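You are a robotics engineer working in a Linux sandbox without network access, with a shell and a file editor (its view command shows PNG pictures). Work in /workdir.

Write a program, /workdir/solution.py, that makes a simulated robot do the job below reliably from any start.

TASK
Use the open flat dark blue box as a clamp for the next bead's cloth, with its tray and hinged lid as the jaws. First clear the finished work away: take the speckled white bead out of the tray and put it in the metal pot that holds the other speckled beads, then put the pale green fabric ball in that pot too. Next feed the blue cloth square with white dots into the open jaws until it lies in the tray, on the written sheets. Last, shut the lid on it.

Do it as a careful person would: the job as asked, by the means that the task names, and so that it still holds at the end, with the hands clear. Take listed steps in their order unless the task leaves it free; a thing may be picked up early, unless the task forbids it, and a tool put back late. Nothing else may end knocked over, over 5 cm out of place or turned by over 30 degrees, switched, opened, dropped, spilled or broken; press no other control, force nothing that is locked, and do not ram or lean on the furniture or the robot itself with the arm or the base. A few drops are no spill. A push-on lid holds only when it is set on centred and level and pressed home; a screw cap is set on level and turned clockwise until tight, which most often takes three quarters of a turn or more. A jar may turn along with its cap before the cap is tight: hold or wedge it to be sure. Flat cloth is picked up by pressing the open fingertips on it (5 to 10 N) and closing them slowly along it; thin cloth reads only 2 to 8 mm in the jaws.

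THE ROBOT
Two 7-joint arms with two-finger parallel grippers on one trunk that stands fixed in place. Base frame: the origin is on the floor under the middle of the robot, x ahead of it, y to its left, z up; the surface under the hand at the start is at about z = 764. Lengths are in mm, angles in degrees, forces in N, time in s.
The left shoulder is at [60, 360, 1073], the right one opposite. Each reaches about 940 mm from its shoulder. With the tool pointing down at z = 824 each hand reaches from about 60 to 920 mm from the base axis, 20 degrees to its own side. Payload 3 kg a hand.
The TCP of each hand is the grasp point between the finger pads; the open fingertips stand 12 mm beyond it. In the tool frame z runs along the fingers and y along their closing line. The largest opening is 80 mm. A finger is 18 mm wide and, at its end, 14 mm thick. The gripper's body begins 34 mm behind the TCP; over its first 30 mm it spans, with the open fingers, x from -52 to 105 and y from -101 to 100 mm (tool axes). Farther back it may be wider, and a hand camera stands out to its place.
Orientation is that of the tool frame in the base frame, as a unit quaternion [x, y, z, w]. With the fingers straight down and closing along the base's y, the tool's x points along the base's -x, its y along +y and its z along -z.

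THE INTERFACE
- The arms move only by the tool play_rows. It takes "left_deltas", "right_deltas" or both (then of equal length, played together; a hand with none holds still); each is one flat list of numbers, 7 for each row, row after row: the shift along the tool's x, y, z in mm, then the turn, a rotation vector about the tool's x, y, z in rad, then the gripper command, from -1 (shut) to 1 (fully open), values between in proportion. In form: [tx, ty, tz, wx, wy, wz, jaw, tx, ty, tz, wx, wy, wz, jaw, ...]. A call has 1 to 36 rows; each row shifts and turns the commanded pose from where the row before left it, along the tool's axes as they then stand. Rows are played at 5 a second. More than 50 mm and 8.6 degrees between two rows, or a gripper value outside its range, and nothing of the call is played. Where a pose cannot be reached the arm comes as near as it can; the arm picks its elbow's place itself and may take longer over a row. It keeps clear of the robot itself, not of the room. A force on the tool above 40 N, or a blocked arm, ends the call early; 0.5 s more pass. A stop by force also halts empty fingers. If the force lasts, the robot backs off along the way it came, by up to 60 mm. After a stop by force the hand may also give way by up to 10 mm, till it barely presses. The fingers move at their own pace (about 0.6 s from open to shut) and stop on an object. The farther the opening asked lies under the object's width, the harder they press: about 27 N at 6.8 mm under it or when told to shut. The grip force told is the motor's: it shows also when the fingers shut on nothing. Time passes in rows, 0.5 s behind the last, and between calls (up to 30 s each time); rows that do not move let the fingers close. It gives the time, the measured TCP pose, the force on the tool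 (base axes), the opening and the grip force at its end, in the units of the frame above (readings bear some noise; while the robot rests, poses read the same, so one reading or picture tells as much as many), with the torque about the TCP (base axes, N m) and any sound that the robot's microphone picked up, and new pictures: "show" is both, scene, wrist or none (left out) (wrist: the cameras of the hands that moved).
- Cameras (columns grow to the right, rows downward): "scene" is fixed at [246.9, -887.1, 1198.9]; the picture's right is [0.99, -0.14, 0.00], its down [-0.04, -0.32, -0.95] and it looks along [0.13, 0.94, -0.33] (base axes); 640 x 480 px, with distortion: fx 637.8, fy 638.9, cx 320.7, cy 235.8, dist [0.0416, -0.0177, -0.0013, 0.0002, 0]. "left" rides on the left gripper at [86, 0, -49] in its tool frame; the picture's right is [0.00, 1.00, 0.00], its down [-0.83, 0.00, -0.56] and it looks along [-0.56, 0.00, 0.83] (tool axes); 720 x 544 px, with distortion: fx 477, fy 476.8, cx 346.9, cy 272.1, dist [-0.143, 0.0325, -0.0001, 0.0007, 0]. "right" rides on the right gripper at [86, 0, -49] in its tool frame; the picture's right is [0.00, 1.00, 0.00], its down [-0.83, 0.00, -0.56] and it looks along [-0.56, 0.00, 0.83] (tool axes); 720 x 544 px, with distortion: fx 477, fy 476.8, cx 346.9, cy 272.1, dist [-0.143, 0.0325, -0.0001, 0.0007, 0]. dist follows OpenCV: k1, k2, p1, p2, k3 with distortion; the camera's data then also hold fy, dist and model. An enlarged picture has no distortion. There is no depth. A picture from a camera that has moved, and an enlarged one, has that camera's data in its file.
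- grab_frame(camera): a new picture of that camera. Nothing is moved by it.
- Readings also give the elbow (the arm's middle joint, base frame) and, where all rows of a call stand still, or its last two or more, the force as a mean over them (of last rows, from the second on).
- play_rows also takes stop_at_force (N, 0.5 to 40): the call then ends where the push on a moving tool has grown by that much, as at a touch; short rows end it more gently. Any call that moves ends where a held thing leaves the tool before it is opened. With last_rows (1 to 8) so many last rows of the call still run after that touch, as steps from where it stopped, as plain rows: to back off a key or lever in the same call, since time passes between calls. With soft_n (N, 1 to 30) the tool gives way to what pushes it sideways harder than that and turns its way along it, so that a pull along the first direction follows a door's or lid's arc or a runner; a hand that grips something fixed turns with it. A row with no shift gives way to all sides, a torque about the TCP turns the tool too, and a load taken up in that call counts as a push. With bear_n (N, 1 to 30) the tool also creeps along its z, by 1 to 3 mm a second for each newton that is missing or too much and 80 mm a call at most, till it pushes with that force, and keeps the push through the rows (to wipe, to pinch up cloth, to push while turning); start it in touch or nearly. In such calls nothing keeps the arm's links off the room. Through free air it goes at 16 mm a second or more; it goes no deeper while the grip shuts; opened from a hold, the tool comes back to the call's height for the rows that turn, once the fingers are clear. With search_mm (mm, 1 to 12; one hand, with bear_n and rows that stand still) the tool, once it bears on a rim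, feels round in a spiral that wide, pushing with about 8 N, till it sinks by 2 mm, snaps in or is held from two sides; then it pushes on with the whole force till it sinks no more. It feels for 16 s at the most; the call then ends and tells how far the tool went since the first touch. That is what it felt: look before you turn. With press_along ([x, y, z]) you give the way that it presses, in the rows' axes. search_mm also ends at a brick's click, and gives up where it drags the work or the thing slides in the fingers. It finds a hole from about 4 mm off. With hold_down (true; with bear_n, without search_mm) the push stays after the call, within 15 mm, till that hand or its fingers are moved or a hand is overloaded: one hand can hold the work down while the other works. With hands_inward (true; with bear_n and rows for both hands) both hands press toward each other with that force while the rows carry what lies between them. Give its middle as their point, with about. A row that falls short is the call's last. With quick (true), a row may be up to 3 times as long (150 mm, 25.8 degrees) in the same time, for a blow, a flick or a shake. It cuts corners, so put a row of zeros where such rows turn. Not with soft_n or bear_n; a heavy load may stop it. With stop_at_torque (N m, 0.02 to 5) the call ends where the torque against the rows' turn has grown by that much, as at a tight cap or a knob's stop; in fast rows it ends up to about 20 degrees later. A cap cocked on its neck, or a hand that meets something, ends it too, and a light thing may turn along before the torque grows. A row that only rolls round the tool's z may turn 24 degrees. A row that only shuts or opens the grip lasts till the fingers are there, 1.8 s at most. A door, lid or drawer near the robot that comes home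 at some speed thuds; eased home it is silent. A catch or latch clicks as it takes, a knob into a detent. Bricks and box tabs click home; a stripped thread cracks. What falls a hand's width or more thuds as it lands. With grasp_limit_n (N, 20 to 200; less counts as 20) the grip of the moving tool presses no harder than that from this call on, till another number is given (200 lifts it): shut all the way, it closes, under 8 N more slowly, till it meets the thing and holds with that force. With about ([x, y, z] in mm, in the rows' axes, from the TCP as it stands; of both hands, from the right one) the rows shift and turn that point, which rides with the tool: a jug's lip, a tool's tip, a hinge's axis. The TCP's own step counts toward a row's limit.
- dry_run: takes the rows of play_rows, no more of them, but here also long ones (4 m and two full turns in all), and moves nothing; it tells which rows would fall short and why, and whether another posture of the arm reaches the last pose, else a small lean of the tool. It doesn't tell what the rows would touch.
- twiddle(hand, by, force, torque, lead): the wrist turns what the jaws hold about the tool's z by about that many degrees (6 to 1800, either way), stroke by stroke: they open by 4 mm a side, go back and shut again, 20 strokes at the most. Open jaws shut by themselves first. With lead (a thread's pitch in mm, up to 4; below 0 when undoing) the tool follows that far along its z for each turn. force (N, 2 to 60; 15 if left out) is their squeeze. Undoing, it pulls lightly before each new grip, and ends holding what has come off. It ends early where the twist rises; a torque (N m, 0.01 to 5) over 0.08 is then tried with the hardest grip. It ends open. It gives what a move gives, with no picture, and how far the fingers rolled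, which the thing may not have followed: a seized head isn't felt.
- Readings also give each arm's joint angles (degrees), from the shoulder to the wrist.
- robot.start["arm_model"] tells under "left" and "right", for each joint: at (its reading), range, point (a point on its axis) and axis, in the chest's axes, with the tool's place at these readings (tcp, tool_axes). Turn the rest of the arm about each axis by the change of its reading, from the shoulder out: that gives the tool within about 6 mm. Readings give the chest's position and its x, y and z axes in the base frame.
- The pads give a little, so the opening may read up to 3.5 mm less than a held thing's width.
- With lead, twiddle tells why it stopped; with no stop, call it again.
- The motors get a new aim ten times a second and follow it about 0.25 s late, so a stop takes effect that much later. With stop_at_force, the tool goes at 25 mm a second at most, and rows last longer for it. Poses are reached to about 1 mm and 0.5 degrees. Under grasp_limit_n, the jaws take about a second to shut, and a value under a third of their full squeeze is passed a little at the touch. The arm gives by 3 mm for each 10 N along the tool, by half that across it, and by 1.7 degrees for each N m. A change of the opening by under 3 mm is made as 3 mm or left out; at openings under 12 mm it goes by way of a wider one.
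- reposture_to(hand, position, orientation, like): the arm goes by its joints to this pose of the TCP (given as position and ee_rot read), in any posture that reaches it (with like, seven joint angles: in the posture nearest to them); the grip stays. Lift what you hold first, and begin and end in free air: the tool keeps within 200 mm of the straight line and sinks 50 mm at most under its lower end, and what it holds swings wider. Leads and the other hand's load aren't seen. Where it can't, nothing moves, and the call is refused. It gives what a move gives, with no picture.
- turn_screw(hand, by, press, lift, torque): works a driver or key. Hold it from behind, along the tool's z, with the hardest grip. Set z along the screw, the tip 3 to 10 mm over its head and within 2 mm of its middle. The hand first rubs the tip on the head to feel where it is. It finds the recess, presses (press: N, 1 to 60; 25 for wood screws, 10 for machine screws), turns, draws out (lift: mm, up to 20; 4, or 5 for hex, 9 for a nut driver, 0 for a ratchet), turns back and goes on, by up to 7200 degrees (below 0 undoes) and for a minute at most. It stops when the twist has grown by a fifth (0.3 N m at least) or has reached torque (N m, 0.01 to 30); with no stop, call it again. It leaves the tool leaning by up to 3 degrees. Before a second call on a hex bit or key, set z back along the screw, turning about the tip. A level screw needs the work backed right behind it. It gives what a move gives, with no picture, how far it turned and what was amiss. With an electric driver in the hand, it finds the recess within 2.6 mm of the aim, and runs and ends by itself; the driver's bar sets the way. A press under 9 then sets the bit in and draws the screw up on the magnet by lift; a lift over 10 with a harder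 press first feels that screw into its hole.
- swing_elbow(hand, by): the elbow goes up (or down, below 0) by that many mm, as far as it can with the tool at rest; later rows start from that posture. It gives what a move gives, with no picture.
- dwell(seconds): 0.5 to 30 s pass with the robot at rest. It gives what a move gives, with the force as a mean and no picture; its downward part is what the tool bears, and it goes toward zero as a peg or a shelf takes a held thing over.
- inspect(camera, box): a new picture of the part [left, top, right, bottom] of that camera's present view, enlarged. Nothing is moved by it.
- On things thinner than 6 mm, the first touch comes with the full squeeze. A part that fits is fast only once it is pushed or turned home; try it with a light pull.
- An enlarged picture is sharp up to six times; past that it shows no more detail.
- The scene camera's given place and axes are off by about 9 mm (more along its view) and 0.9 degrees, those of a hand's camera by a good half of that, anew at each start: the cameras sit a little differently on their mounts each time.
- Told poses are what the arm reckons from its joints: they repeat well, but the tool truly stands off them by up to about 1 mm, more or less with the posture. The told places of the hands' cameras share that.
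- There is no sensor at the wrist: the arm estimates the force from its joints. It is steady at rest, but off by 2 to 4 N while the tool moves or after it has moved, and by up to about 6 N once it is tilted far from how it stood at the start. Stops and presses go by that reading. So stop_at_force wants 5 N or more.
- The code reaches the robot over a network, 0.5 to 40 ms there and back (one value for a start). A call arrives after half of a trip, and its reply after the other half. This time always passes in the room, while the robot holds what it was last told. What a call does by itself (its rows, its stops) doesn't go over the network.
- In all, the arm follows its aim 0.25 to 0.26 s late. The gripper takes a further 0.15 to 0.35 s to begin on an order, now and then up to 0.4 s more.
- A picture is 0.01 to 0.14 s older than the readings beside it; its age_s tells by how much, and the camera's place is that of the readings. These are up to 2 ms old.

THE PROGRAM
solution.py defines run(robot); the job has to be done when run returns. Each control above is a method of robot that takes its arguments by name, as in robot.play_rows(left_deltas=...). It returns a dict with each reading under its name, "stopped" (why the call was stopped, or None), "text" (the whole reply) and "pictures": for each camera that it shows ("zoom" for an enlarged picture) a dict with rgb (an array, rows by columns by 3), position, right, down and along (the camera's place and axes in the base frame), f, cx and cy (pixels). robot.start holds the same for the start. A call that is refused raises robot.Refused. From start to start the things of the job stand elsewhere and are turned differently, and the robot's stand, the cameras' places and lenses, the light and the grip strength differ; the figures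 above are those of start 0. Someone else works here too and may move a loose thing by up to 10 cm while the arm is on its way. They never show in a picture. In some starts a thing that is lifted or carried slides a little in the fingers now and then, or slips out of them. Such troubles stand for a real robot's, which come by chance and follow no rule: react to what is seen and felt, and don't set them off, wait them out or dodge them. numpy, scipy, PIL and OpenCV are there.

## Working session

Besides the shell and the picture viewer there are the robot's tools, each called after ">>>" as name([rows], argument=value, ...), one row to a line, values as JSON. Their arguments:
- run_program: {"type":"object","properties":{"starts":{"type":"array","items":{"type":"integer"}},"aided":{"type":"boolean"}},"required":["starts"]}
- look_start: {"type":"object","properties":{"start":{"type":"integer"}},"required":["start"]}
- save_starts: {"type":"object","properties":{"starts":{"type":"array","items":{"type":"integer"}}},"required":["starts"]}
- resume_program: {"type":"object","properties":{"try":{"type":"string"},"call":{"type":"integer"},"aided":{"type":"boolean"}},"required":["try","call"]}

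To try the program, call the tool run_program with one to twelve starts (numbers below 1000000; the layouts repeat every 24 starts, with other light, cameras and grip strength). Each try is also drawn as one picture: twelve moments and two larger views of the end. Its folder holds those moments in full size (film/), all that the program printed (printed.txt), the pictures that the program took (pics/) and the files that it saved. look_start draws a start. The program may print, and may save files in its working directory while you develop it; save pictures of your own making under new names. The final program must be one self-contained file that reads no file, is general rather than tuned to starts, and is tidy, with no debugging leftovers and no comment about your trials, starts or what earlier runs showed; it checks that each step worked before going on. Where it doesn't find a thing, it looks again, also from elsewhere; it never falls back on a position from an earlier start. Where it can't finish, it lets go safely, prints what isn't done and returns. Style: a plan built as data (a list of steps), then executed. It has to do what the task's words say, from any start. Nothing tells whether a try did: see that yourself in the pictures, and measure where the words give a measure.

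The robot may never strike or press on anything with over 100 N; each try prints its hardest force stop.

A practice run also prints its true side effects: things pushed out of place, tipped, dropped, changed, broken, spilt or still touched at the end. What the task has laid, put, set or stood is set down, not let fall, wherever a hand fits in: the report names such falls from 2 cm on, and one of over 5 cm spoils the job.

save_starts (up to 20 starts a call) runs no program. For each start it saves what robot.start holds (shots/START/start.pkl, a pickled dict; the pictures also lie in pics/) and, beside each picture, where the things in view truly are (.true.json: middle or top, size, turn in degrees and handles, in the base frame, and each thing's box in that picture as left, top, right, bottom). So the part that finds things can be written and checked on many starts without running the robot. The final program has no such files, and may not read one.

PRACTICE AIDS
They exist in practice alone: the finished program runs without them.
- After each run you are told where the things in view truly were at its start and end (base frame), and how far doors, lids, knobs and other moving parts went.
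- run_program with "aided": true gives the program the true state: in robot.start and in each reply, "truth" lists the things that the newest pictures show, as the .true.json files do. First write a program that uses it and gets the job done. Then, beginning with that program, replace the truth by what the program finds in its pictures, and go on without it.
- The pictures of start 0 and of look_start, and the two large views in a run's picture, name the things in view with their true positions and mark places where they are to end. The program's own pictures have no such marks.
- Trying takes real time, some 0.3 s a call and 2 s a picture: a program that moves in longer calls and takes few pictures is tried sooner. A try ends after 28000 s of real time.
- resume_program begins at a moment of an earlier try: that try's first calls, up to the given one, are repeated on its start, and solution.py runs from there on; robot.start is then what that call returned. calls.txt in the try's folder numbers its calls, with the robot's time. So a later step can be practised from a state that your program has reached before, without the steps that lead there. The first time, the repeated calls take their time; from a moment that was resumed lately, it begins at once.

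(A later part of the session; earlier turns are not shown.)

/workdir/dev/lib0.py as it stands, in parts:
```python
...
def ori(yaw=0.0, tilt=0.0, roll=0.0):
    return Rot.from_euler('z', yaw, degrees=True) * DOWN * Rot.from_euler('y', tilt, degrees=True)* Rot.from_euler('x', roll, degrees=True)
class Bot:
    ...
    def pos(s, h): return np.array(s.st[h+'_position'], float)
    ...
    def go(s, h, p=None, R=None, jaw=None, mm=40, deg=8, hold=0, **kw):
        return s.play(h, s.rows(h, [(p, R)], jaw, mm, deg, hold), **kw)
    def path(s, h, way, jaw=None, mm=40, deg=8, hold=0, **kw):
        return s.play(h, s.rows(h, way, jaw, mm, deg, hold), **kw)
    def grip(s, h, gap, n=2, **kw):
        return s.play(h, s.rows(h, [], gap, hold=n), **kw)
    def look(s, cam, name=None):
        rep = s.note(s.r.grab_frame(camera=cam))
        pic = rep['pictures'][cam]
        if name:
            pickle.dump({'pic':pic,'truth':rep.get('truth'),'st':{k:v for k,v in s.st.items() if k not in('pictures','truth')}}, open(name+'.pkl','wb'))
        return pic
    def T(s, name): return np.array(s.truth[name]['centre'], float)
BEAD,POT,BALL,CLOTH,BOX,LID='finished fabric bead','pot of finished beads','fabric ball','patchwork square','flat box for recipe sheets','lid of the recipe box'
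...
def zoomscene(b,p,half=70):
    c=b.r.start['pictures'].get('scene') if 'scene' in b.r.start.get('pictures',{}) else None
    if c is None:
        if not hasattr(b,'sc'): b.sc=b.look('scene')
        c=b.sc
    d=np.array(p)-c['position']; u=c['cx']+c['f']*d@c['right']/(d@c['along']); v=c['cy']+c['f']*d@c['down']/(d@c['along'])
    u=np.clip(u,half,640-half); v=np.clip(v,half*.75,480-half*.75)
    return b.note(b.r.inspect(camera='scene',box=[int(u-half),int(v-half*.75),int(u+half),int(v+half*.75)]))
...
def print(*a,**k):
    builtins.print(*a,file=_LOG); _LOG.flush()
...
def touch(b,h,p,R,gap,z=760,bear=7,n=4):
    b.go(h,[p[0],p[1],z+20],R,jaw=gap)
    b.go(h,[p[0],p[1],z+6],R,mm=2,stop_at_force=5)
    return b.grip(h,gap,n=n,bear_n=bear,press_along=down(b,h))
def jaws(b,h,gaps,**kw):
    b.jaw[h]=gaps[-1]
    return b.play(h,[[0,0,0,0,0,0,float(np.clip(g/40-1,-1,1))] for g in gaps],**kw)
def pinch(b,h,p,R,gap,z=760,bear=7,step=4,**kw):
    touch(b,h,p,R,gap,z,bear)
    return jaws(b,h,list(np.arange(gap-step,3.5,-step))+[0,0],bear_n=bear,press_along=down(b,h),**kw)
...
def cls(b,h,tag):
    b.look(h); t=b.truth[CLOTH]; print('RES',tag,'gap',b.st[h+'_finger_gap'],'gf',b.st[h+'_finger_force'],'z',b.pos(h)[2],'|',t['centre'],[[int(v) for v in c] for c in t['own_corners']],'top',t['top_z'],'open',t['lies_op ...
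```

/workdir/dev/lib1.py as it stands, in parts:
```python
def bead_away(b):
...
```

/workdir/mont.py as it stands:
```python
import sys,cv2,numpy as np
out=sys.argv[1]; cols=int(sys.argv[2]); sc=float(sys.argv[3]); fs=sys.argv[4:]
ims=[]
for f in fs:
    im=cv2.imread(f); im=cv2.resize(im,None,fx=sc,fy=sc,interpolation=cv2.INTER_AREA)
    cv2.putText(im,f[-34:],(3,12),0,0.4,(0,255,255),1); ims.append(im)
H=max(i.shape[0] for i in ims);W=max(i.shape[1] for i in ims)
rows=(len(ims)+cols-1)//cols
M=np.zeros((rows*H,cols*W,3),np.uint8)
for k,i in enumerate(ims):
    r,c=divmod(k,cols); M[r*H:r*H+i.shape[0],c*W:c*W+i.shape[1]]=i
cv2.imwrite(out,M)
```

```bash
cd /workdir && for r in runs/013_*; do echo == $r; grep -E 'RES|CWD' $r/log.txt | sed -e 's/| .*top/top/' -e 's/gf.* z [0-9.]*//'; grep -h 'stop=[^N]' $r/log.txt | grep -v 'as much as' | sed 's/.*stop=//' | cut -c1-100 | sort | uniq -c; done
```

```text
== runs/013_start123
CWD /workdir/runs/013_start123 [573.2, 353.1, 1141.5]
RES edge0 d=32 g=40 bear=4.0 step=6 was=1.0 gap 0.0  top 765.0 open 0.91
RES edge1 d=32 g=68 bear=4.0 step=80 was=0.91 gap 0.0  top 765.0 open 0.73
RES edge2 d=32 g=68 bear=9.0 step=12 was=0.73 gap 0.0  top 765.0 open 0.59
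RES edge3 d=32 g=68 bear=4.0 step=80 was=0.59 gap 1.9  top 791.0 open 0.34
== runs/013_start27
CWD /workdir/runs/013_start27 [594.7, 275.4, 1053.2]
RES edge0 d=32 g=40 bear=4.0 step=80 was=1.0 gap 1.8  top 795.0 open 0.81
RES edge1 d=32 g=68 bear=4.0 step=80 was=0.93 gap 1.8  top 790.0 open 0.68
RES edge2 d=24 g=32 bear=4.0 step=12 was=0.76 gap 0.0  top 773.0 open 0.68
RES edge3 d=24 g=32 bear=4.0 step=6 was=0.68 gap 0.0  top 773.0 open 0.52
== runs/013_start3
CWD /workdir/runs/013_start3 [596.2, 289.1, 1055.0]
RES edge0 d=24 g=60 bear=9.0 step=80 was=1.0 gap 0.0  top 760.0 open 0.99
RES edge1 d=24 g=60 bear=4.0 step=12 was=0.99 gap 0.0  top 760.0 open 0.84
RES edge2 d=24 g=32 bear=4.0 step=80 was=0.84 gap 1.6  top 789.0 open 0.66
RES edge3 d=32 g=68 bear=9.0 step=6 was=0.74 gap 1.6  top 785.0 open 0.52
== runs/013_start51
CWD /workdir/runs/013_start51 [595.0, 245.7, 1088.5]
RES edge0 d=32 g=40 bear=9.0 step=12 was=1.0 gap 1.5  top 783.0 open 0.86
RES edge1 d=24 g=32 bear=4.0 step=6 was=0.94 gap 0.0  top 770.0 open 0.8
RES edge2 d=24 g=60 bear=4.0 step=80 was=0.8 gap 0.0  top 770.0 open 0.69
RES edge3 d=24 g=32 bear=4.0 step=80 was=0.69 gap 1.5  top 790.0 open 0.49
== runs/013_start75
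CWD /workdir/runs/013_start75 [551.5, 353.5, 1057.4]
RES edge0 d=24 g=60 bear=9.0 step=12 was=1.0 gap 0.0  top 760.0 open 0.97
RES edge1 d=24 g=32 bear=4.0 step=80 was=0.97 gap 0.0  top 762.0 open 0.84
RES edge2 d=24 g=60 bear=4.0 step=80 was=0.84 gap 1.5  top 783.0 open 0.68
RES edge3 d=24 g=60 bear=4.0 step=6 was=0.73 gap 1.5  top 787.0 open 0.55
      1 stopped in row 1 (right hand): the held thing left the tool; the commanded pose is now the measured 
== runs/013_start99
CWD /workdir/runs/013_start99 [529.2, 331.3, 1058.9]
RES edge0 d=32 g=68 bear=9.0 step=80 was=1.0 gap 1.7  top 792.0 open 0.82
RES edge1 d=24 g=32 bear=9.0 step=12 was=0.92 gap 0.0  top 772.0 open 0.77
RES edge2 d=32 g=68 bear=4.0 step=6 was=0.77 gap 0.0  top 771.0 open 0.63
RES edge3 d=24 g=60 bear=9.0 step=80 was=0.63 gap 0.0  top 771.0 open 0.51
      1 stopped in row 4 (right hand): the held thing left the tool; the commanded pose is now the measured 
```

```bash
cd /workdir && cat >> dev/lib1.py <<'E'
import os
START=int(os.getcwd().split('start')[-1].split('_')[0])
E
cat > dev/e12.py <<'E'
def run(robot):
    b = Bot(robot); c=b.T(CLOTH); box=b.T(BOX); Y=box[1]
    b.go('left',[350,600,1100],ori())
    h='right'
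    bead_away(b)
    d=35; g=d+14
    off,Hh=[(0,40),(0,58),(-20,40),(0,125),(20,40),(-20,28)][START//24%6]
    R=ori(4)
    b.path(h,[([380,Y,980],R),([c[0],c[1]-55,900],R)],jaw=g)
    p=c[:2]+Rot.from_euler('z',4,degrees=True).apply([off,-55+d-g/2,0])[:2]
    pinch(b,h,p,R,g,bear=9,step=12,grasp_limit_n=200)
    q=b.pos(h)
    b.go(h,[q[0],q[1],793],mm=5); cls(b,h,f'lift {off} {Hh}')
    if b.st[h+'_finger_gap']>0.8:
        b.go(h,[q[0],q[1]-10,773+Hh],mm=8); cls(b,h,f'lift2'); zoomscene(b,[390,Y+120,780],90)
        x=box[0]+off
        if Hh<100:
            b.path(h,[([x,Y+120,773+Hh],ori(0)),([x,Y+40,773+Hh],None)],mm=12); cls(b,h,'half'); zoomscene(b,[390,Y+60,780],90)
            b.path(h,[([x,Y+10,773+Hh],None),([x,Y-55+d/2,782],None)],mm=10); cls(b,h,'in')
        else:
            b.path(h,[([x,Y+45,773+Hh],ori(0))],mm=12); cls(b,h,'half'); zoomscene(b,[390,Y+60,780],90)
            b.path(h,[([x,Y+45,773+90],None),([x,Y-55+d/2,782],None)],mm=10); cls(b,h,'in')
        b.grip(h,16); b.go(h,b.pos(h)+[0,0,30],mm=6)
        b.go(h,[box[0]-30,Y,900],ori(0,15),jaw=70); cls(b,h,'left')
E
cat dev/lib0.py dev/lib1.py dev/e12.py > solution.py
cat > res.sh <<'E'
#!/bin/bash
for r in $(ls -d runs/$1_* | sort -V); do echo == $r; grep -E 'RES' $r/log.txt | sed -e 's/gf.* z [0-9.]*//' -e 's/\.0\([],]\)/\1/g' -e 's/^RES //'; grep -h 'stop=[^N]' $r/log.txt | grep -v 'as much as' | sed 's/.*stop=//' | cut -c1-80 | sort | uniq -c; done
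E
chmod +x res.sh
```

```text
(no output)
```

>>> run_program(starts=[3,27,51,75,99,123], aided=true)

```text
start 3: the program ran to its end; ended at 41 s after 27 calls; force stops 0; side effects: none; picture: runs/014_start3/film.png
truly, at the start (base frame, mm): finished fabric bead middle [388.0, 41.0, 777.0], turned -91.0 degrees; pot of finished beads middle [330.0, -231.0, 790.0], turned 144.0 degrees; fabric ball middle [655.0, -69.0, 781.0], turned -90.0 degrees; patchwork square middle [370.0, 290.0, 760.0], its own corners [[311.0, 341.0, 760.0], [319.0, 231.0, 760.0], [429.0, 239.0, 760.0], [421.0, 349.0, 760.0]], 100% lying open; flat box for recipe sheets middle [410.0, 70.0, 766.0], turned -90.0 degrees; lid of the recipe box middle [502.0, 70.0, 837.0], turned to 110.0 degrees (shut 0.0, open 110.0); glass-headed pin middle [761.0, 183.0, 809.0], turned -47.0 degrees; glass-headed pin middle [752.0, 166.0, 808.0], turned 4.0 degrees; glass-headed pin middle [779.0, 191.0, 808.0], turned -99.0 degrees; scrap bowl middle [740.0, 355.0, 782.0], turned -90.0 degrees; bail of the small aluminium pot middle [775.0, -256.0, 828.0], turned to -0.0 degrees (shut 0.0, open 165.0); long darning needle middle [762.0, 149.0, 817.0], turned 56.0 degrees; glass-headed pin middle [793.0, 178.0, 809.0], turned -150.0 degrees; glass-headed pin middle [781.0, 149.0, 809.0], turned 107.0 degrees; threaded needle middle [654.0, -78.0, 787.0], turned 83.0 degrees; glass-headed pin middle [797.0, 159.0, 808.0], turned 159.0 degrees
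truly, at the end (base frame, mm): finished fabric bead middle [342.0, -243.0, 796.0], turned -106.0 degrees; pot of finished beads middle [330.0, -231.0, 790.0], turned 144.0 degrees; fabric ball middle [655.0, -69.0, 781.0], turned -90.0 degrees; patchwork square middle [409.0, 64.0, 766.0], its own corners [[346.0, 102.0, 765.0], [408.0, 61.0, 765.0], [458.0, 11.0, 765.0], [454.0, 118.0, 765.0]], 80% lying open; flat box for recipe sheets middle [410.0, 70.0, 766.0], turned -90.0 degrees; lid of the recipe box middle [502.0, 70.0, 837.0], turned to 110.0 degrees (shut 0.0, open 110.0); recipe sheet middle [410.0, 69.0, 764.0], its own corners [[351.0, 133.0, 764.0], [355.0, 3.0, 764.0], [470.0, 6.0, 764.0], [466.0, 136.0, 764.0]], 100% lying open; recipe sheet middle [410.0, 69.0, 764.0], its own corners [[353.0, 135.0, 764.0], [352.0, 5.0, 764.0], [467.0, 4.0, 764.0], [468.0, 134.0, 764.0]], 100% lying open; bail of the pot of finished beads middle [289.0, -201.0, 822.0], turned to -0.0 degrees (shut 0.0, open 165.0); stray fabric scrap middle [634.0, -109.0, 766.0], its own corners [[628.0, -95.0, 766.0], [627.0, -117.0, 766.0], [639.0, -118.0, 766.0], [640.0, -107.0, 766.0]], 100% lying open; frosted craft mat middle [685.0, 0.0, 765.0], turned -90.0 degrees; stray fabric scrap middle [710.0, -24.0, 766.0], its own corners [[699.0, -19.0, 766.0], [696.0, -25.0, 766.0], [728.0, -30.0, 766.0], [717.0, -20.0, 766.0]], 100% lying open; leather thimble middle [666.0, -125.0, 772.0], turned -82.0 degrees; glass-headed pin middle [752.0, 166.0, 808.0], turned 4.0 degrees; thread spool middle [757.0, 19.0, 791.0], turned 134.0 degrees; long darning needle middle [762.0, 149.0, 817.0], turned 56.0 degrees
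truly, parts that move: lid of the recipe box turns from 0 (shut) to 110 (open) degrees: 110 at the start, 110 to 110 on the way, 110 at the end; bail of the small aluminium pot turns from 0 (shut) to 165 (open) degrees: -0 at the start, -0 to -0 on the way, -0 at the end; bail of the pot of finished beads turns from 0 (shut) to 165 (open) degrees: -0 at the start, -0 to -0 on the way, -0 at the end; sewing box lid turns from 0 (shut) to 93 (open) degrees: -0 at the start, -0 to -0 on the way, -0 at the end

start 27: the program ran to its end; ended at 41 s after 27 calls; force stops 0; side effects: none; picture: runs/014_start27/film.png
truly, at the start (base frame, mm): finished fabric bead middle [388.0, 41.0, 777.0], turned -91.0 degrees; pot of finished beads middle [330.0, -231.0, 790.0], turned 144.0 degrees; fabric ball middle [655.0, -69.0, 781.0], turned -90.0 degrees; patchwork square middle [370.0, 290.0, 760.0], its own corners [[311.0, 341.0, 760.0], [319.0, 231.0, 760.0], [429.0, 239.0, 760.0], [421.0, 349.0, 760.0]], 100% lying open; flat box for recipe sheets middle [410.0, 70.0, 766.0], turned -90.0 degrees; lid of the recipe box middle [502.0, 70.0, 837.0], turned to 110.0 degrees (shut 0.0, open 110.0); bail of the small aluminium pot middle [775.0, -256.0, 828.0], turned to -0.0 degrees (shut 0.0, open 165.0); threaded needle middle [654.0, -78.0, 787.0], turned 83.0 degrees; leather thimble middle [666.0, -125.0, 772.0], turned -82.0 degrees; glass-headed pin middle [761.0, 183.0, 809.0], turned -47.0 degrees; small aluminium pot middle [771.0, -205.0, 796.0], turned -85.0 degrees; glass-headed pin middle [752.0, 166.0, 808.0], turned 4.0 degrees; fabric scrap middle [681.0, -169.0, 766.0], its own corners [[677.0, -168.0, 766.0], [677.0, -172.0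, 766.0], [686.0, -169.0, 766.0], [682.0, -165.0, 766.0]], 100% lying open; fabric scrap middle [688.0, -164.0, 766.0], its own corners [[685.0, -160.0, 766.0], [685.0, -169.0, 766.0], [690.0, -168.0, 766.0], [692.0, -159.0, 766.0]], 100% lying open; fabric scrap middle [680.0, -176.0, 766.0], its own corners [[677.0, -171.0, 766.0], [675.0, -181.0, 766.0], [682.0, -184.0, 766.0], [685.0, -170.0, 767.0]], 100% lying open; fabric scrap middle [698.0, -158.0, 766.0], its own corners [[693.0, -157.0, 766.0], [693.0, -162.0, 766.0], [703.0, -162.0, 766.0], [702.0, -152.0, 766.0]], 100% lying open
truly, at the end (base frame, mm): finished fabric bead middle [342.0, -242.0, 795.0], turned -104.0 degrees; pot of finished beads middle [330.0, -231.0, 790.0], turned 144.0 degrees; fabric ball middle [655.0, -69.0, 781.0], turned -90.0 degrees; patchwork square middle [408.0, 58.0, 766.0], its own corners [[348.0, 102.0, 765.0], [374.0, 0.0, 764.0], [463.0, 23.0, 766.0], [458.0, 113.0, 765.0]], 87% lying open; flat box for recipe sheets middle [410.0, 70.0, 766.0], turned -90.0 degrees; lid of the recipe box middle [502.0, 70.0, 837.0], turned to 110.0 degrees (shut 0.0, open 110.0); recipe sheet middle [410.0, 70.0, 764.0], its own corners [[351.0, 134.0, 764.0], [354.0, 4.0, 764.0], [469.0, 6.0, 764.0], [466.0, 136.0, 764.0]], 100% lying open; recipe sheet middle [410.0, 70.0, 764.0], its own corners [[354.0, 136.0, 764.0], [351.0, 6.0, 764.0], [466.0, 4.0, 764.0], [469.0, 134.0, 764.0]], 100% lying open; bail of the pot of finished beads middle [289.0, -201.0, 822.0], turned to -0.0 degrees (shut 0.0, open 165.0); finished fabric bead middle [323.0, -203.0, 777.0], turned 44.0 degrees; stray fabric scrap middle [634.0, -109.0, 766.0], its own corners [[628.0, -95.0, 766.0],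 [627.0, -117.0, 766.0], [639.0, -118.0, 766.0], [640.0, -107.0, 766.0]], 100% lying open; frosted craft mat middle [685.0, 0.0, 765.0], turned -90.0 degrees; stray fabric scrap middle [710.0, -24.0, 766.0], its own corners [[699.0, -19.0, 766.0], [696.0, -25.0, 766.0], [728.0, -30.0, 766.0], [717.0, -20.0, 766.0]], 100% lying open; leather thimble middle [666.0, -125.0, 772.0], turned -82.0 degrees; glass-headed pin middle [752.0, 166.0, 808.0], turned 4.0 degrees; thread spool middle [757.0, 19.0, 791.0], turned 134.0 degrees
truly, parts that move: lid of the recipe box turns from 0 (shut) to 110 (open) degrees: 110 at the start, 110 to 110 on the way, 110 at the end; bail of the small aluminium pot turns from 0 (shut) to 165 (open) degrees: -0 at the start, -0 to -0 on the way, -0 at the end; bail of the pot of finished beads turns from 0 (shut) to 165 (open) degrees: -0 at the start, -0 to -0 on the way, -0 at the end; sewing box lid turns from 0 (shut) to 93 (open) degrees: -0 at the start, -0 to -0 on the way, -0 at the end

start 51: the program ran to its end; ended at 29 s after 15 calls; force stops 0; side effects: none; picture: runs/014_start51/film.png
truly, at the start (base frame, mm): finished fabric bead middle [388.0, 41.0, 777.0], turned -91.0 degrees; pot of finished beads middle [330.0, -231.0, 790.0], turned 144.0 degrees; fabric ball middle [655.0, -69.0, 781.0], turned -90.0 degrees; patchwork square middle [370.0, 290.0, 760.0], its own corners [[311.0, 341.0, 760.0], [319.0, 231.0, 760.0], [429.0, 239.0, 760.0], [421.0, 349.0, 760.0]], 100% lying open; flat box for recipe sheets middle [410.0, 70.0, 766.0], turned -90.0 degrees; lid of the recipe box middle [502.0, 70.0, 837.0], turned to 110.0 degrees (shut 0.0, open 110.0); threaded needle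 middle [654.0, -78.0, 787.0], turned 83.0 degrees; leather thimble middle [666.0, -125.0, 772.0], turned -82.0 degrees; stray fabric scrap middle [634.0, -109.0, 766.0], its own corners [[628.0, -95.0, 766.0], [627.0, -117.0, 766.0], [639.0, -118.0, 766.0], [640.0, -107.0, 766.0]], 100% lying open; fabric scrap middle [681.0, -169.0, 766.0], its own corners [[677.0, -168.0, 766.0], [677.0, -172.0, 766.0], [686.0, -169.0, 766.0], [682.0, -165.0, 766.0]], 100% lying open; fabric scrap middle [680.0, -176.0, 766.0], its own corners [[677.0, -171.0, 766.0], [675.0, -181.0, 766.0], [682.0, -184.0, 766.0], [685.0, -170.0, 767.0]], 100% lying open; fabric scrap middle [688.0, -164.0, 766.0], its own corners [[685.0, -160.0, 766.0], [685.0, -169.0, 766.0], [690.0, -168.0, 766.0], [692.0, -159.0, 766.0]], 100% lying open; bail of the small aluminium pot middle [775.0, -256.0, 828.0], turned to -0.0 degrees (shut 0.0, open 165.0); fabric scrap middle [685.0, -181.0, 766.0], its own corners [[683.0, -177.0, 767.0], [681.0, -185.0, 766.0], [687.0, -186.0, 766.0], [689.0, -177.0, 766.0]], 100% lying open; fabric scrap middle [698.0, -158.0, 766.0], its own corners [[693.0, -157.0, 766.0], [693.0, -162.0, 766.0], [703.0, -162.0, 766.0], [702.0, -152.0, 766.0]], 100% lying open; fabric scrap middle [695.0, -174.0, 766.0], its own corners [[686.0, -169.0, 767.0], [684.0, -178.0, 766.0], [703.0, -179.0, 766.0], [709.0, -170.0, 766.0]], 100% lying open
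truly, at the end (base frame, mm): finished fabric bead middle [345.0, -247.0, 797.0], turned -136.0 degrees; pot of finished beads middle [330.0, -231.0, 790.0], turned 144.0 degrees; fabric ball middle [655.0, -69.0, 781.0], turned -90.0 degrees; patchwork square middle [370.0, 270.0, 760.0], its own corners [[314.0, 317.0, 760.0], [335.0, 229.0, 760.0], [414.0, 213.0, 760.0], [424.0, 322.0, 760.0]], 89% lying open; flat box for recipe sheets middle [410.0, 70.0, 766.0], turned -90.0 degrees; lid of the recipe box middle [502.0, 70.0, 837.0], turned to 110.0 degrees (shut 0.0, open 110.0); recipe sheet middle [410.0, 70.0, 764.0], its own corners [[354.0, 136.0, 764.0], [352.0, 6.0, 764.0], [467.0, 4.0, 764.0], [469.0, 134.0, 764.0]], 100% lying open; recipe sheet middle [410.0, 70.0, 764.0], its own corners [[351.0, 134.0, 764.0], [354.0, 4.0, 764.0], [469.0, 6.0, 764.0], [466.0, 136.0, 764.0]], 100% lying open; scrap bowl middle [740.0, 355.0, 782.0], turned -90.0 degrees; frosted craft mat middle [685.0, 0.0, 765.0], turned -90.0 degrees; long darning needle middle [762.0, 149.0, 817.0], turned 56.0 degrees; finished fabric bead middle [705.0, 477.0, 773.0], turned -90.0 degrees; pincushion middle [775.0, 168.0, 788.0], turned -90.0 degrees; glass-headed pin middle [779.0, 191.0, 808.0], turned -99.0 degrees; threaded needle middle [654.0, -78.0, 787.0], turned 83.0 degrees; glass-headed pin middle [781.0, 149.0, 809.0], turned 107.0 degrees
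truly, parts that move: lid of the recipe box turns from 0 (shut) to 110 (open) degrees: 110 at the start, 110 to 110 on the way, 110 at the end; bail of the small aluminium pot turns from 0 (shut) to 165 (open) degrees: -0 at the start, -0 to -0 on the way, -0 at the end; bail of the pot of finished beads turns from 0 (shut) to 165 (open) degrees: -0 at the start, -0 to -0 on the way, -0 at the end; sewing box lid turns from 0 (shut) to 93 (open) degrees: -0 at the start, -0 to -0 on the way, -0 at the end

start 75: the program ran to its end; ended at 30 s after 15 calls; force stops 0; side effects: none; picture: runs/014_start75/film.png
truly, at the start (base frame, mm): finished fabric bead middle [388.0, 41.0, 777.0], turned -91.0 degrees; pot of finished beads middle [330.0, -231.0, 790.0], turned 144.0 degrees; fabric ball middle [655.0, -70.0, 781.0], turned -90.0 degrees; patchwork square middle [370.0, 290.0, 760.0], its own corners [[311.0, 341.0, 760.0], [319.0, 231.0, 760.0], [429.0, 239.0, 760.0], [421.0, 349.0, 760.0]], 100% lying open; flat box for recipe sheets middle [410.0, 70.0, 766.0], turned -90.0 degrees; lid of the recipe box middle [502.0, 70.0, 837.0], turned to 110.0 degrees (shut 0.0, open 110.0); scrap bowl middle [740.0, 355.0, 782.0], turned -90.0 degrees; sewing box lid middle [641.0, -381.0, 813.0], turned to -0.0 degrees (shut 0.0, open 93.0); finished fabric bead middle [705.0, 477.0, 773.0], turned -90.0 degrees; bail of the small aluminium pot middle [775.0, -256.0, 828.0], turned to -0.0 degrees (shut 0.0, open 165.0); glass-headed pin middle [761.0, 183.0, 809.0], turned -47.0 degrees; glass-headed pin middle [752.0, 166.0, 808.0], turned 4.0 degrees; top drawer of the notions chest middle [681.0, -560.0, 945.0], slid to 0.0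 (shut 0.0, open 140.0); glass-headed pin middle [779.0, 191.0, 808.0], turned -99.0 degrees; craft scale tare button middle [674.0, 580.0, 779.0], slid to -0.0 (shut 0.0, open 2.0); long darning needle middle [762.0, 149.0, 817.0], turned 56.0 degrees
truly, at the end (base frame, mm): fabric ball middle [655.0, -70.0, 781.0], turned -90.0 degrees; patchwork square middle [370.0, 270.0, 760.0], its own corners [[309.0, 313.0, 760.0], [340.0, 213.0, 760.0], [416.0, 221.0, 762.0], [418.0, 327.0, 760.0]], 90% lying open; flat box for recipe sheets middle [410.0, 70.0, 766.0], turned -90.0 degrees; lid of the recipe box middle [502.0, 70.0, 837.0], turned to 110.0 degrees (shut 0.0, open 110.0); recipe sheet middle [410.0, 70.0, 764.0], its own corners [[351.0, 134.0, 764.0], [354.0, 4.0, 764.0], [469.0, 6.0, 764.0], [466.0, 136.0, 764.0]], 100% lying open; recipe sheet middle [410.0, 70.0, 764.0], its own corners [[354.0, 136.0, 764.0], [351.0, 6.0, 764.0], [466.0, 4.0, 764.0], [469.0, 134.0, 764.0]], 100% lying open; scrap bowl middle [740.0, 355.0, 782.0], turned -90.0 degrees; glass-headed pin middle [752.0, 166.0, 808.0], turned 4.0 degrees; glass-headed pin middle [761.0, 183.0, 809.0], turned -47.0 degrees; frosted craft mat middle [685.0, 0.0, 765.0], turned -90.0 degrees; long darning needle middle [762.0, 149.0, 817.0], turned 56.0 degrees; finished fabric bead middle [705.0, 477.0, 773.0], turned -90.0 degrees; pincushion middle [775.0, 168.0, 788.0], turned -90.0 degrees; glass-headed pin middle [779.0, 191.0, 808.0], turned -99.0 degrees; glass-headed pin middle [781.0, 148.0, 809.0], turned 107.0 degrees; glass-headed pin middle [793.0, 178.0, 809.0], turned -150.0 degrees
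truly, parts that move: lid of the recipe box turns from 0 (shut) to 110 (open) degrees: 110 at the start, 110 to 110 on the way, 110 at the end; sewing box lid turns from 0 (shut) to 93 (open) degrees: -0 at the start, -0 to -0 on the way, -0 at the end; bail of the small aluminium pot turns from 0 (shut) to 165 (open) degrees: -0 at the start, -0 to -0 on the way, -0 at the end; top drawer of the notions chest slides from 0 (shut) to 140 (open) mm: 0 at the start, 0 to 0 on the way, 0 at the end; craft scale tare button slides from 0 (shut) to 2 (open) mm: -0 at the start, -0 to -0 on the way, -0 at the end; bail of the pot of finished beads turns from 0 (shut) to 165 (open) degrees: -0 at the start, -0 to -0 on the way, -0 at the end

start 99: the program ran to its end; ended at 45 s after 27 calls; force stops 0; side effects: none; picture: runs/014_start99/film.png
truly, at the start (base frame, mm): finished fabric bead middle [388.0, 41.0, 777.0], turned -91.0 degrees; pot of finished beads middle [330.0, -231.0, 790.0], turned 144.0 degrees; fabric ball middle [655.0, -70.0, 781.0], turned -90.0 degrees; patchwork square middle [370.0, 290.0, 760.0], its own corners [[311.0, 341.0, 760.0], [319.0, 231.0, 760.0], [429.0, 239.0, 760.0], [421.0, 349.0, 760.0]], 100% lying open; flat box for recipe sheets middle [410.0, 70.0, 766.0], turned -90.0 degrees; lid of the recipe box middle [502.0, 70.0, 837.0], turned to 110.0 degrees (shut 0.0, open 110.0); bail of the small aluminium pot middle [775.0, -256.0, 828.0], turned to -0.0 degrees (shut 0.0, open 165.0); threaded needle middle [654.0, -78.0, 787.0], turned 83.0 degrees; leather thimble middle [666.0, -125.0, 772.0], turned -82.0 degrees; fabric scrap middle [680.0, -176.0, 766.0], its own corners [[677.0,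 -171.0, 766.0], [675.0, -181.0, 766.0], [682.0, -184.0, 766.0], [685.0, -170.0, 767.0]], 100% lying open; fabric scrap middle [681.0, -169.0, 766.0], its own corners [[677.0, -168.0, 766.0], [677.0, -172.0, 766.0], [686.0, -170.0, 766.0], [682.0, -165.0, 766.0]], 100% lying open; fabric scrap middle [685.0, -181.0, 766.0], its own corners [[683.0, -177.0, 767.0], [681.0, -185.0, 766.0], [687.0, -186.0, 766.0], [689.0, -177.0, 766.0]], 100% lying open; fabric scrap middle [688.0, -164.0, 766.0], its own corners [[685.0, -160.0, 766.0], [685.0, -169.0, 766.0], [690.0, -168.0, 766.0], [692.0, -159.0, 766.0]], 100% lying open; fabric scrap middle [695.0, -174.0, 766.0], its own corners [[686.0, -169.0, 767.0], [684.0, -178.0, 766.0], [703.0, -179.0, 766.0], [709.0, -170.0, 766.0]], 100% lying open; fabric scrap middle [698.0, -186.0, 766.0], its own corners [[692.0, -181.0, 766.0], [699.0, -190.0, 766.0], [702.0, -191.0, 766.0], [700.0, -183.0, 766.0]], 100% lying open; fabric scrap middle [699.0, -181.0, 766.0], its own corners [[694.0, -178.0, 766.0], [694.0, -185.0, 766.0], [704.0, -185.0, 766.0], [705.0, -177.0, 766.0]], 100% lying open
truly, at the end (base frame, mm): pot of finished beads middle [330.0, -231.0, 790.0], turned 144.0 degrees; fabric ball middle [655.0, -70.0, 781.0], turned -90.0 degrees; patchwork square middle [413.0, 63.0, 767.0], its own corners [[353.0, 104.0, 765.0], [405.0, 58.0, 771.0], [446.0, 18.0, 765.0], [461.0, 110.0, 765.0]], 72% lying open; flat box for recipe sheets middle [410.0, 70.0, 766.0], turned -90.0 degrees; lid of the recipe box middle [502.0, 70.0, 837.0], turned to 110.0 degrees (shut 0.0, open 110.0); recipe sheet middle [410.0, 70.0, 764.0], its own corners [[351.0, 134.0, 764.0], [354.0, 4.0, 764.0], [469.0, 6.0, 764.0],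 [466.0, 136.0, 764.0]], 100% lying open; recipe sheet middle [410.0, 70.0, 764.0], its own corners [[354.0, 136.0, 764.0], [351.0, 6.0, 764.0], [466.0, 4.0, 764.0], [469.0, 134.0, 764.0]], 100% lying open; bail of the pot of finished beads middle [289.0, -201.0, 822.0], turned to -0.0 degrees (shut 0.0, open 165.0); stray fabric scrap middle [634.0, -109.0, 766.0], its own corners [[628.0, -95.0, 766.0], [627.0, -117.0, 766.0], [639.0, -118.0, 766.0], [640.0, -107.0, 766.0]], 100% lying open; frosted craft mat middle [685.0, 0.0, 765.0], turned -90.0 degrees; stray fabric scrap middle [710.0, -24.0, 766.0], its own corners [[699.0, -19.0, 766.0], [696.0, -25.0, 766.0], [728.0, -30.0, 766.0], [717.0, -21.0, 766.0]], 100% lying open; leather thimble middle [666.0, -125.0, 772.0], turned -82.0 degrees; glass-headed pin middle [752.0, 166.0, 808.0], turned 4.0 degrees; thread spool middle [757.0, 19.0, 791.0], turned 134.0 degrees; long darning needle middle [762.0, 149.0, 817.0], turned 56.0 degrees; stray fabric scrap middle [748.0, -70.0, 766.0], its own corners [[739.0, -65.0, 766.0], [739.0, -65.0, 766.0], [756.0, -81.0, 766.0], [749.0, -62.0, 766.0]], 100% lying open
truly, parts that move: lid of the recipe box turns from 0 (shut) to 110 (open) degrees: 110 at the start, 110 to 110 on the way, 110 at the end; bail of the small aluminium pot turns from 0 (shut) to 165 (open) degrees: -0 at the start, -0 to -0 on the way, -0 at the end; bail of the pot of finished beads turns from 0 (shut) to 165 (open) degrees: -0 at the start, -0 to -0 on the way, -0 at the end; sewing box lid turns from 0 (shut) to 93 (open) degrees: -0 at the start, -0 to -0 on the way, -0 at the end

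start 123: the program ran to its end; ended at 28 s after 15 calls; force stops 0; side effects: none; picture: runs/014_start123/film.png
truly, at the start (base frame, mm): finished fabric bead middle [388.0, 41.0, 777.0], turned -91.0 degrees; pot of finished beads middle [330.0, -231.0, 790.0], turned 144.0 degrees; fabric ball middle [655.0, -70.0, 781.0], turned -90.0 degrees; patchwork square middle [370.0, 290.0, 760.0], its own corners [[311.0, 341.0, 760.0], [319.0, 231.0, 760.0], [429.0, 239.0, 760.0], [421.0, 349.0, 760.0]], 100% lying open; flat box for recipe sheets middle [410.0, 70.0, 766.0], turned -90.0 degrees; lid of the recipe box middle [502.0, 70.0, 837.0], turned to 110.0 degrees (shut 0.0, open 110.0); bail of the pot of finished beads middle [289.0, -201.0, 822.0], turned to -0.0 degrees (shut 0.0, open 165.0); scrap bowl middle [740.0, 355.0, 782.0], turned -90.0 degrees; stray fabric scrap middle [634.0, -109.0, 766.0], its own corners [[628.0, -95.0, 766.0], [627.0, -117.0, 766.0], [639.0, -118.0, 766.0], [640.0, -107.0, 766.0]], 100% lying open; leather thimble middle [666.0, -125.0, 772.0], turned -82.0 degrees; glass-headed pin middle [761.0, 183.0, 809.0], turned -47.0 degrees; finished fabric bead middle [705.0, 477.0, 773.0], turned -90.0 degrees; glass-headed pin middle [752.0, 166.0, 808.0], turned 4.0 degrees; glass-headed pin middle [779.0, 191.0, 808.0], turned -99.0 degrees; fabric scrap middle [680.0, -176.0, 766.0], its own corners [[677.0, -171.0, 766.0], [675.0, -181.0, 766.0], [682.0, -184.0, 766.0], [685.0, -170.0, 767.0]], 100% lying open; sewing box lid middle [641.0, -381.0, 813.0], turned to -0.0 degrees (shut 0.0, open 93.0)
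truly, at the end (base frame, mm): finished fabric bead middle [319.0, -242.0, 797.0], turned -77.0 degrees; pot of finished beads middle [330.0, -231.0, 790.0], turned 144.0 degrees; fabric ball middle [655.0, -70.0, 781.0], turned -90.0 degrees; patchwork square middle [370.0, 272.0, 761.0], its own corners [[310.0, 316.0, 760.0], [336.0, 225.0, 760.0], [419.0, 220.0, 764.0], [419.0, 328.0, 760.0]], 89% lying open; flat box for recipe sheets middle [410.0, 70.0, 766.0], turned -90.0 degrees; lid of the recipe box middle [502.0, 70.0, 837.0], turned to 110.0 degrees (shut 0.0, open 110.0); recipe sheet middle [410.0, 70.0, 764.0], its own corners [[351.0, 134.0, 764.0], [354.0, 4.0, 764.0], [469.0, 6.0, 764.0], [466.0, 136.0, 764.0]], 100% lying open; glass-headed pin middle [752.0, 166.0, 808.0], turned 4.0 degrees; scrap bowl middle [740.0, 355.0, 782.0], turned -90.0 degrees; glass-headed pin middle [761.0, 183.0, 809.0], turned -47.0 degrees; frosted craft mat middle [685.0, 0.0, 765.0], turned -90.0 degrees; long darning needle middle [762.0, 149.0, 817.0], turned 56.0 degrees; finished fabric bead middle [705.0, 477.0, 773.0], turned -90.0 degrees; pincushion middle [775.0, 168.0, 788.0], turned -90.0 degrees; glass-headed pin middle [779.0, 191.0, 808.0], turned -99.0 degrees; glass-headed pin middle [781.0, 148.0, 809.0], turned 107.0 degrees
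truly, parts that move: lid of the recipe box turns from 0 (shut) to 110 (open) degrees: 110 at the start, 110 to 110 on the way, 110 at the end; bail of the pot of finished beads turns from 0 (shut) to 165 (open) degrees: -0 at the start, -0 to -0 on the way, -0 at the end; sewing box lid turns from 0 (shut) to 93 (open) degrees: -0 at the start, -0 to -0 on the way, -0 at the end
```

```bash
cd /workdir && ./res.sh 014
```

```text
== runs/014_start3
lift 0 40 gap 1.6  | [371, 270, 764] [[309, 313, 760], [347, 215, 760], [420, 228, 786], [418, 326, 760]] top 786.0 open 0.86
lift2 gap 1.6  | [372, 253, 776] [[308, 289, 760], [371, 221, 770], [421, 222, 813], [417, 302, 760]] top 813.0 open 0.69
half gap 1.6  | [409, 132, 779] [[345, 167, 760], [411, 106, 769], [458, 92, 809], [454, 182, 760]] top 809.0 open 0.69
in gap 1.6  | [409, 64, 767] [[346, 102, 765], [408, 61, 765], [457, 14, 777], [454, 118, 765]] top 777.0 open 0.78
left gap 69.8  | [409, 64, 766] [[346, 102, 765], [408, 61, 765], [458, 11, 765], [454, 118, 765]] top 776.0 open 0.8
== runs/014_start27
lift 0 58 gap 1.8  | [369, 269, 767] [[305, 304, 760], [343, 209, 773], [426, 246, 784], [413, 327, 760]] top 787.0 open 0.83
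lift2 gap 1.8  | [372, 244, 793] [[312, 264, 760], [353, 198, 817], [420, 262, 813], [421, 275, 760]] top 829.0 open 0.46
half gap 1.8  | [409, 125, 796] [[350, 153, 763], [379, 76, 817], [462, 125, 817], [459, 162, 760]] top 829.0 open 0.58
in gap 1.8  | [408, 58, 768] [[348, 102, 765], [373, 1, 764], [462, 30, 777], [458, 113, 765]] top 781.0 open 0.84
left gap 69.6  | [408, 58, 766] [[348, 102, 765], [374, 0, 764], [463, 23, 766], [458, 113, 765]] top 779.0 open 0.87
== runs/014_start51
lift -20 40 gap 0.0  | [370, 270, 760] [[314, 317, 760], [335, 229, 760], [414, 213, 760], [424, 322, 760]] top 761.0 open 0.89
== runs/014_start75
lift 0 125 gap 0.0  | [370, 270, 760] [[309, 313, 760], [340, 213, 760], [416, 221, 762], [418, 327, 760]] top 764.0 open 0.9
== runs/014_start99
lift 20 40 gap 1.5  | [372, 268, 765] [[309, 307, 760], [345, 206, 760], [410, 235, 771], [417, 324, 760]] top 776.0 open 0.86
lift2 gap 1.5  | [379, 252, 777] [[316, 280, 760], [377, 195, 771], [411, 227, 801], [422, 300, 760]] top 803.0 open 0.68
half gap 1.5  | [413, 130, 779] [[352, 168, 760], [401, 117, 765], [445, 97, 802], [461, 175, 760]] top 804.0 open 0.67
in gap 1.5  | [413, 63, 767] [[353, 104, 765], [404, 57, 770], [446, 19, 769], [461, 110, 765]] top 774.0 open 0.71
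left gap 69.5  | [413, 63, 767] [[353, 104, 765], [405, 58, 771], [446, 18, 765], [461, 110, 765]] top 774.0 open 0.72
== runs/014_start123
lift -20 28 gap 0.0  | [370, 272, 761] [[310, 316, 760], [336, 225, 760], [419, 220, 764], [419, 328, 760]] top 766.0 open 0.89
```

```bash
cd /workdir && f(){ ls runs/$1/pics/*_right.png | sed -n 2p; }; python3 mont.py v/a.png 3 0.62 $(f 014_start51) $(f 014_start75) $(f 014_start123) $(f 014_start3) $(f 014_start27) $(f 012_start8); for s in 51 75 3 27; do grep -B4 'RES lift ' runs/014_start$s/log.txt | head -4 | sed -e 's/ q=.*stop=/ /' | cut -c1-130; done
```

```text
[right] t=23.3 p=[353.3 244.9 773.2] F=[-0.2, 1.7, 0.8] T=[0.01, 0.01, 0.07] gap=48.8 gf=0.1 stopped in row 7 (right hand): the fo
[right] t=24.6 p=[353.7 245.4 773.1] F=[-0.7, 0.9, 8.3] T=[0.2, 0.01, -0.11] gap=48.5 gf=0.1 None
[right] t=27.6 p=[353.6 245.3 773.4] F=[1.4, 1.6, 8.2] T=[0.11, 0.22, -0.09] gap=0.0 gf=18.3 None
[right] t=28.9 p=[353.3 244.  788.6] F=[0.8, 1.1, -0.6] T=[-0.07, 0.14, -0.17] gap=0.0 gf=18.0 None
[right] t=23.6 p=[373.5 246.6 773.4] F=[-1.0, -0.1, 2.6] T=[0.1, -0.1, 0.14] gap=49.2 gf=0.2 stopped in row 6 (right hand): the fo
[right] t=24.9 p=[373.8 247.  773. ] F=[-0.6, 0.3, 8.7] T=[0.11, -0.01, 0.18] gap=48.8 gf=0.1 None
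[right] t=28.6 p=[373.9 248.1 773.2] F=[-0.1, -1.2, 8.8] T=[0.1, 0.01, 0.17] gap=0.0 gf=25.3 None
[right] t=30.0 p=[373.8 246.3 788.1] F=[-0.5, -0.1, 0.3] T=[0.14, -0.04, -0.06] gap=0.0 gf=26.2 None
[right] t=24.1 p=[373.4 246.4 774. ] F=[0.2, 5.0, -0.5] T=[-0.33, -0.09, 0.08] gap=48.7 gf=0.5 stopped in row 7 (right hand): the 
[right] t=25.5 p=[373.7 246.9 773.6] F=[-1.2, 2.4, 9.3] T=[-0.07, -0.02, 0.13] gap=48.4 gf=0.0 None
[right] t=28.4 p=[373.9 248.  773.8] F=[0.1, 3.7, 9.1] T=[-0.13, 0.06, -0.06] gap=1.6 gf=40.2 None
[right] t=29.7 p=[373.3 245.9 787.4] F=[1.7, 2.2, -3.4] T=[-0.19, 0.09, -0.04] gap=1.6 gf=39.8 None
[right] t=23.6 p=[373.1 245.7 773.2] F=[-0.4, 1.8, 0.5] T=[-0.08, -0.13, -0.09] gap=48.9 gf=0.1 stopped in row 6 (right hand): the
[right] t=24.9 p=[373.4 246.5 772.9] F=[-2.5, -0.5, 8.7] T=[0.05, -0.17, 0.07] gap=48.6 gf=0.1 None
[right] t=27.9 p=[373.6 247.3 773. ] F=[-0.4, 1.3, 9.3] T=[-0.13, 0.02, 0.06] gap=1.8 gf=38.4 None
[right] t=29.2 p=[373.3 245.2 788. ] F=[0.7, 0.3, -0.6] T=[-0.18, 0.12, -0.06] gap=1.8 gf=38.4 None
```

View /workdir/v/a.png

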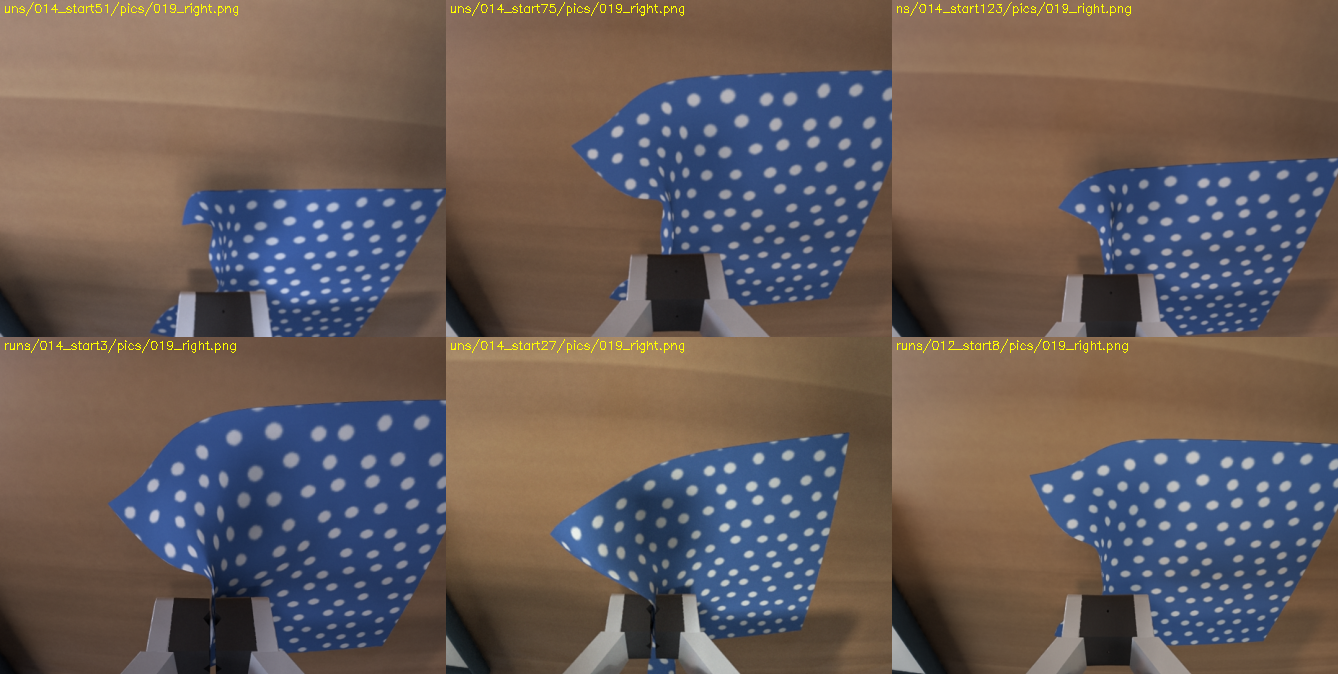

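```bash
cd /workdir && cat > dev/e13.py <<'E'
def run(robot):
    b = Bot(robot); c=b.T(CLOTH); box=b.T(BOX); Y=box[1]
    b.go('left',[350,600,1100],ori())
    h='right'
    b.path(h,[([380,Y,1000],ori(4)),([c[0],c[1]-55,900],ori(4))])
    ds=np.roll([30,37,44,51],START//24)
    for n,(i,j) in enumerate([(1,2),(3,0),(0,1),(2,3)]):
        b.look(h); t=b.truth[CLOTH]; C=np.array(t['own_corners'])[:,:2]
        m=(C[i]+C[j])/2; e=C[j]-C[i]; e/=np.linalg.norm(e); inw=np.array([-e[1],e[0]])
        if inw@(np.array(t['centre'][:2])-m)<0: inw=-inw
        yaw=np.degrees(np.arctan2(inw[1],inw[0]))-90; yaw=(yaw+45)%180-45
        d=ds[n]; g=d+8
        R=ori(yaw); p=m+inw*(d-g/2)
        b.go(h,[p[0],p[1],800],R,jaw=g)
        touch(b,h,p,R,g,bear=9)
        out=[]
        for k in range(4):
            jaws(b,h,[0,0],bear_n=9,grasp_limit_n=200); gap=b.st[h+'_finger_gap']
            jaws(b,h,list(np.arange(10,g-4,10))+[g,g],bear_n=9)
            b.look(h); u=b.truth[CLOTH]; out.append((gap,u['lies_open'],u['top_z']))
        print('RES',f'edge{n} d={d} was={t["lies_open"]}',out)
        q=b.pos(h)
        b.go(h,[q[0],q[1],860])
    b.go(h,[300,Y+200,900],ori(0,20)); b.look(h)
E
cat dev/lib0.py dev/lib1.py dev/e13.py > solution.py
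```

```text
(no output)
```

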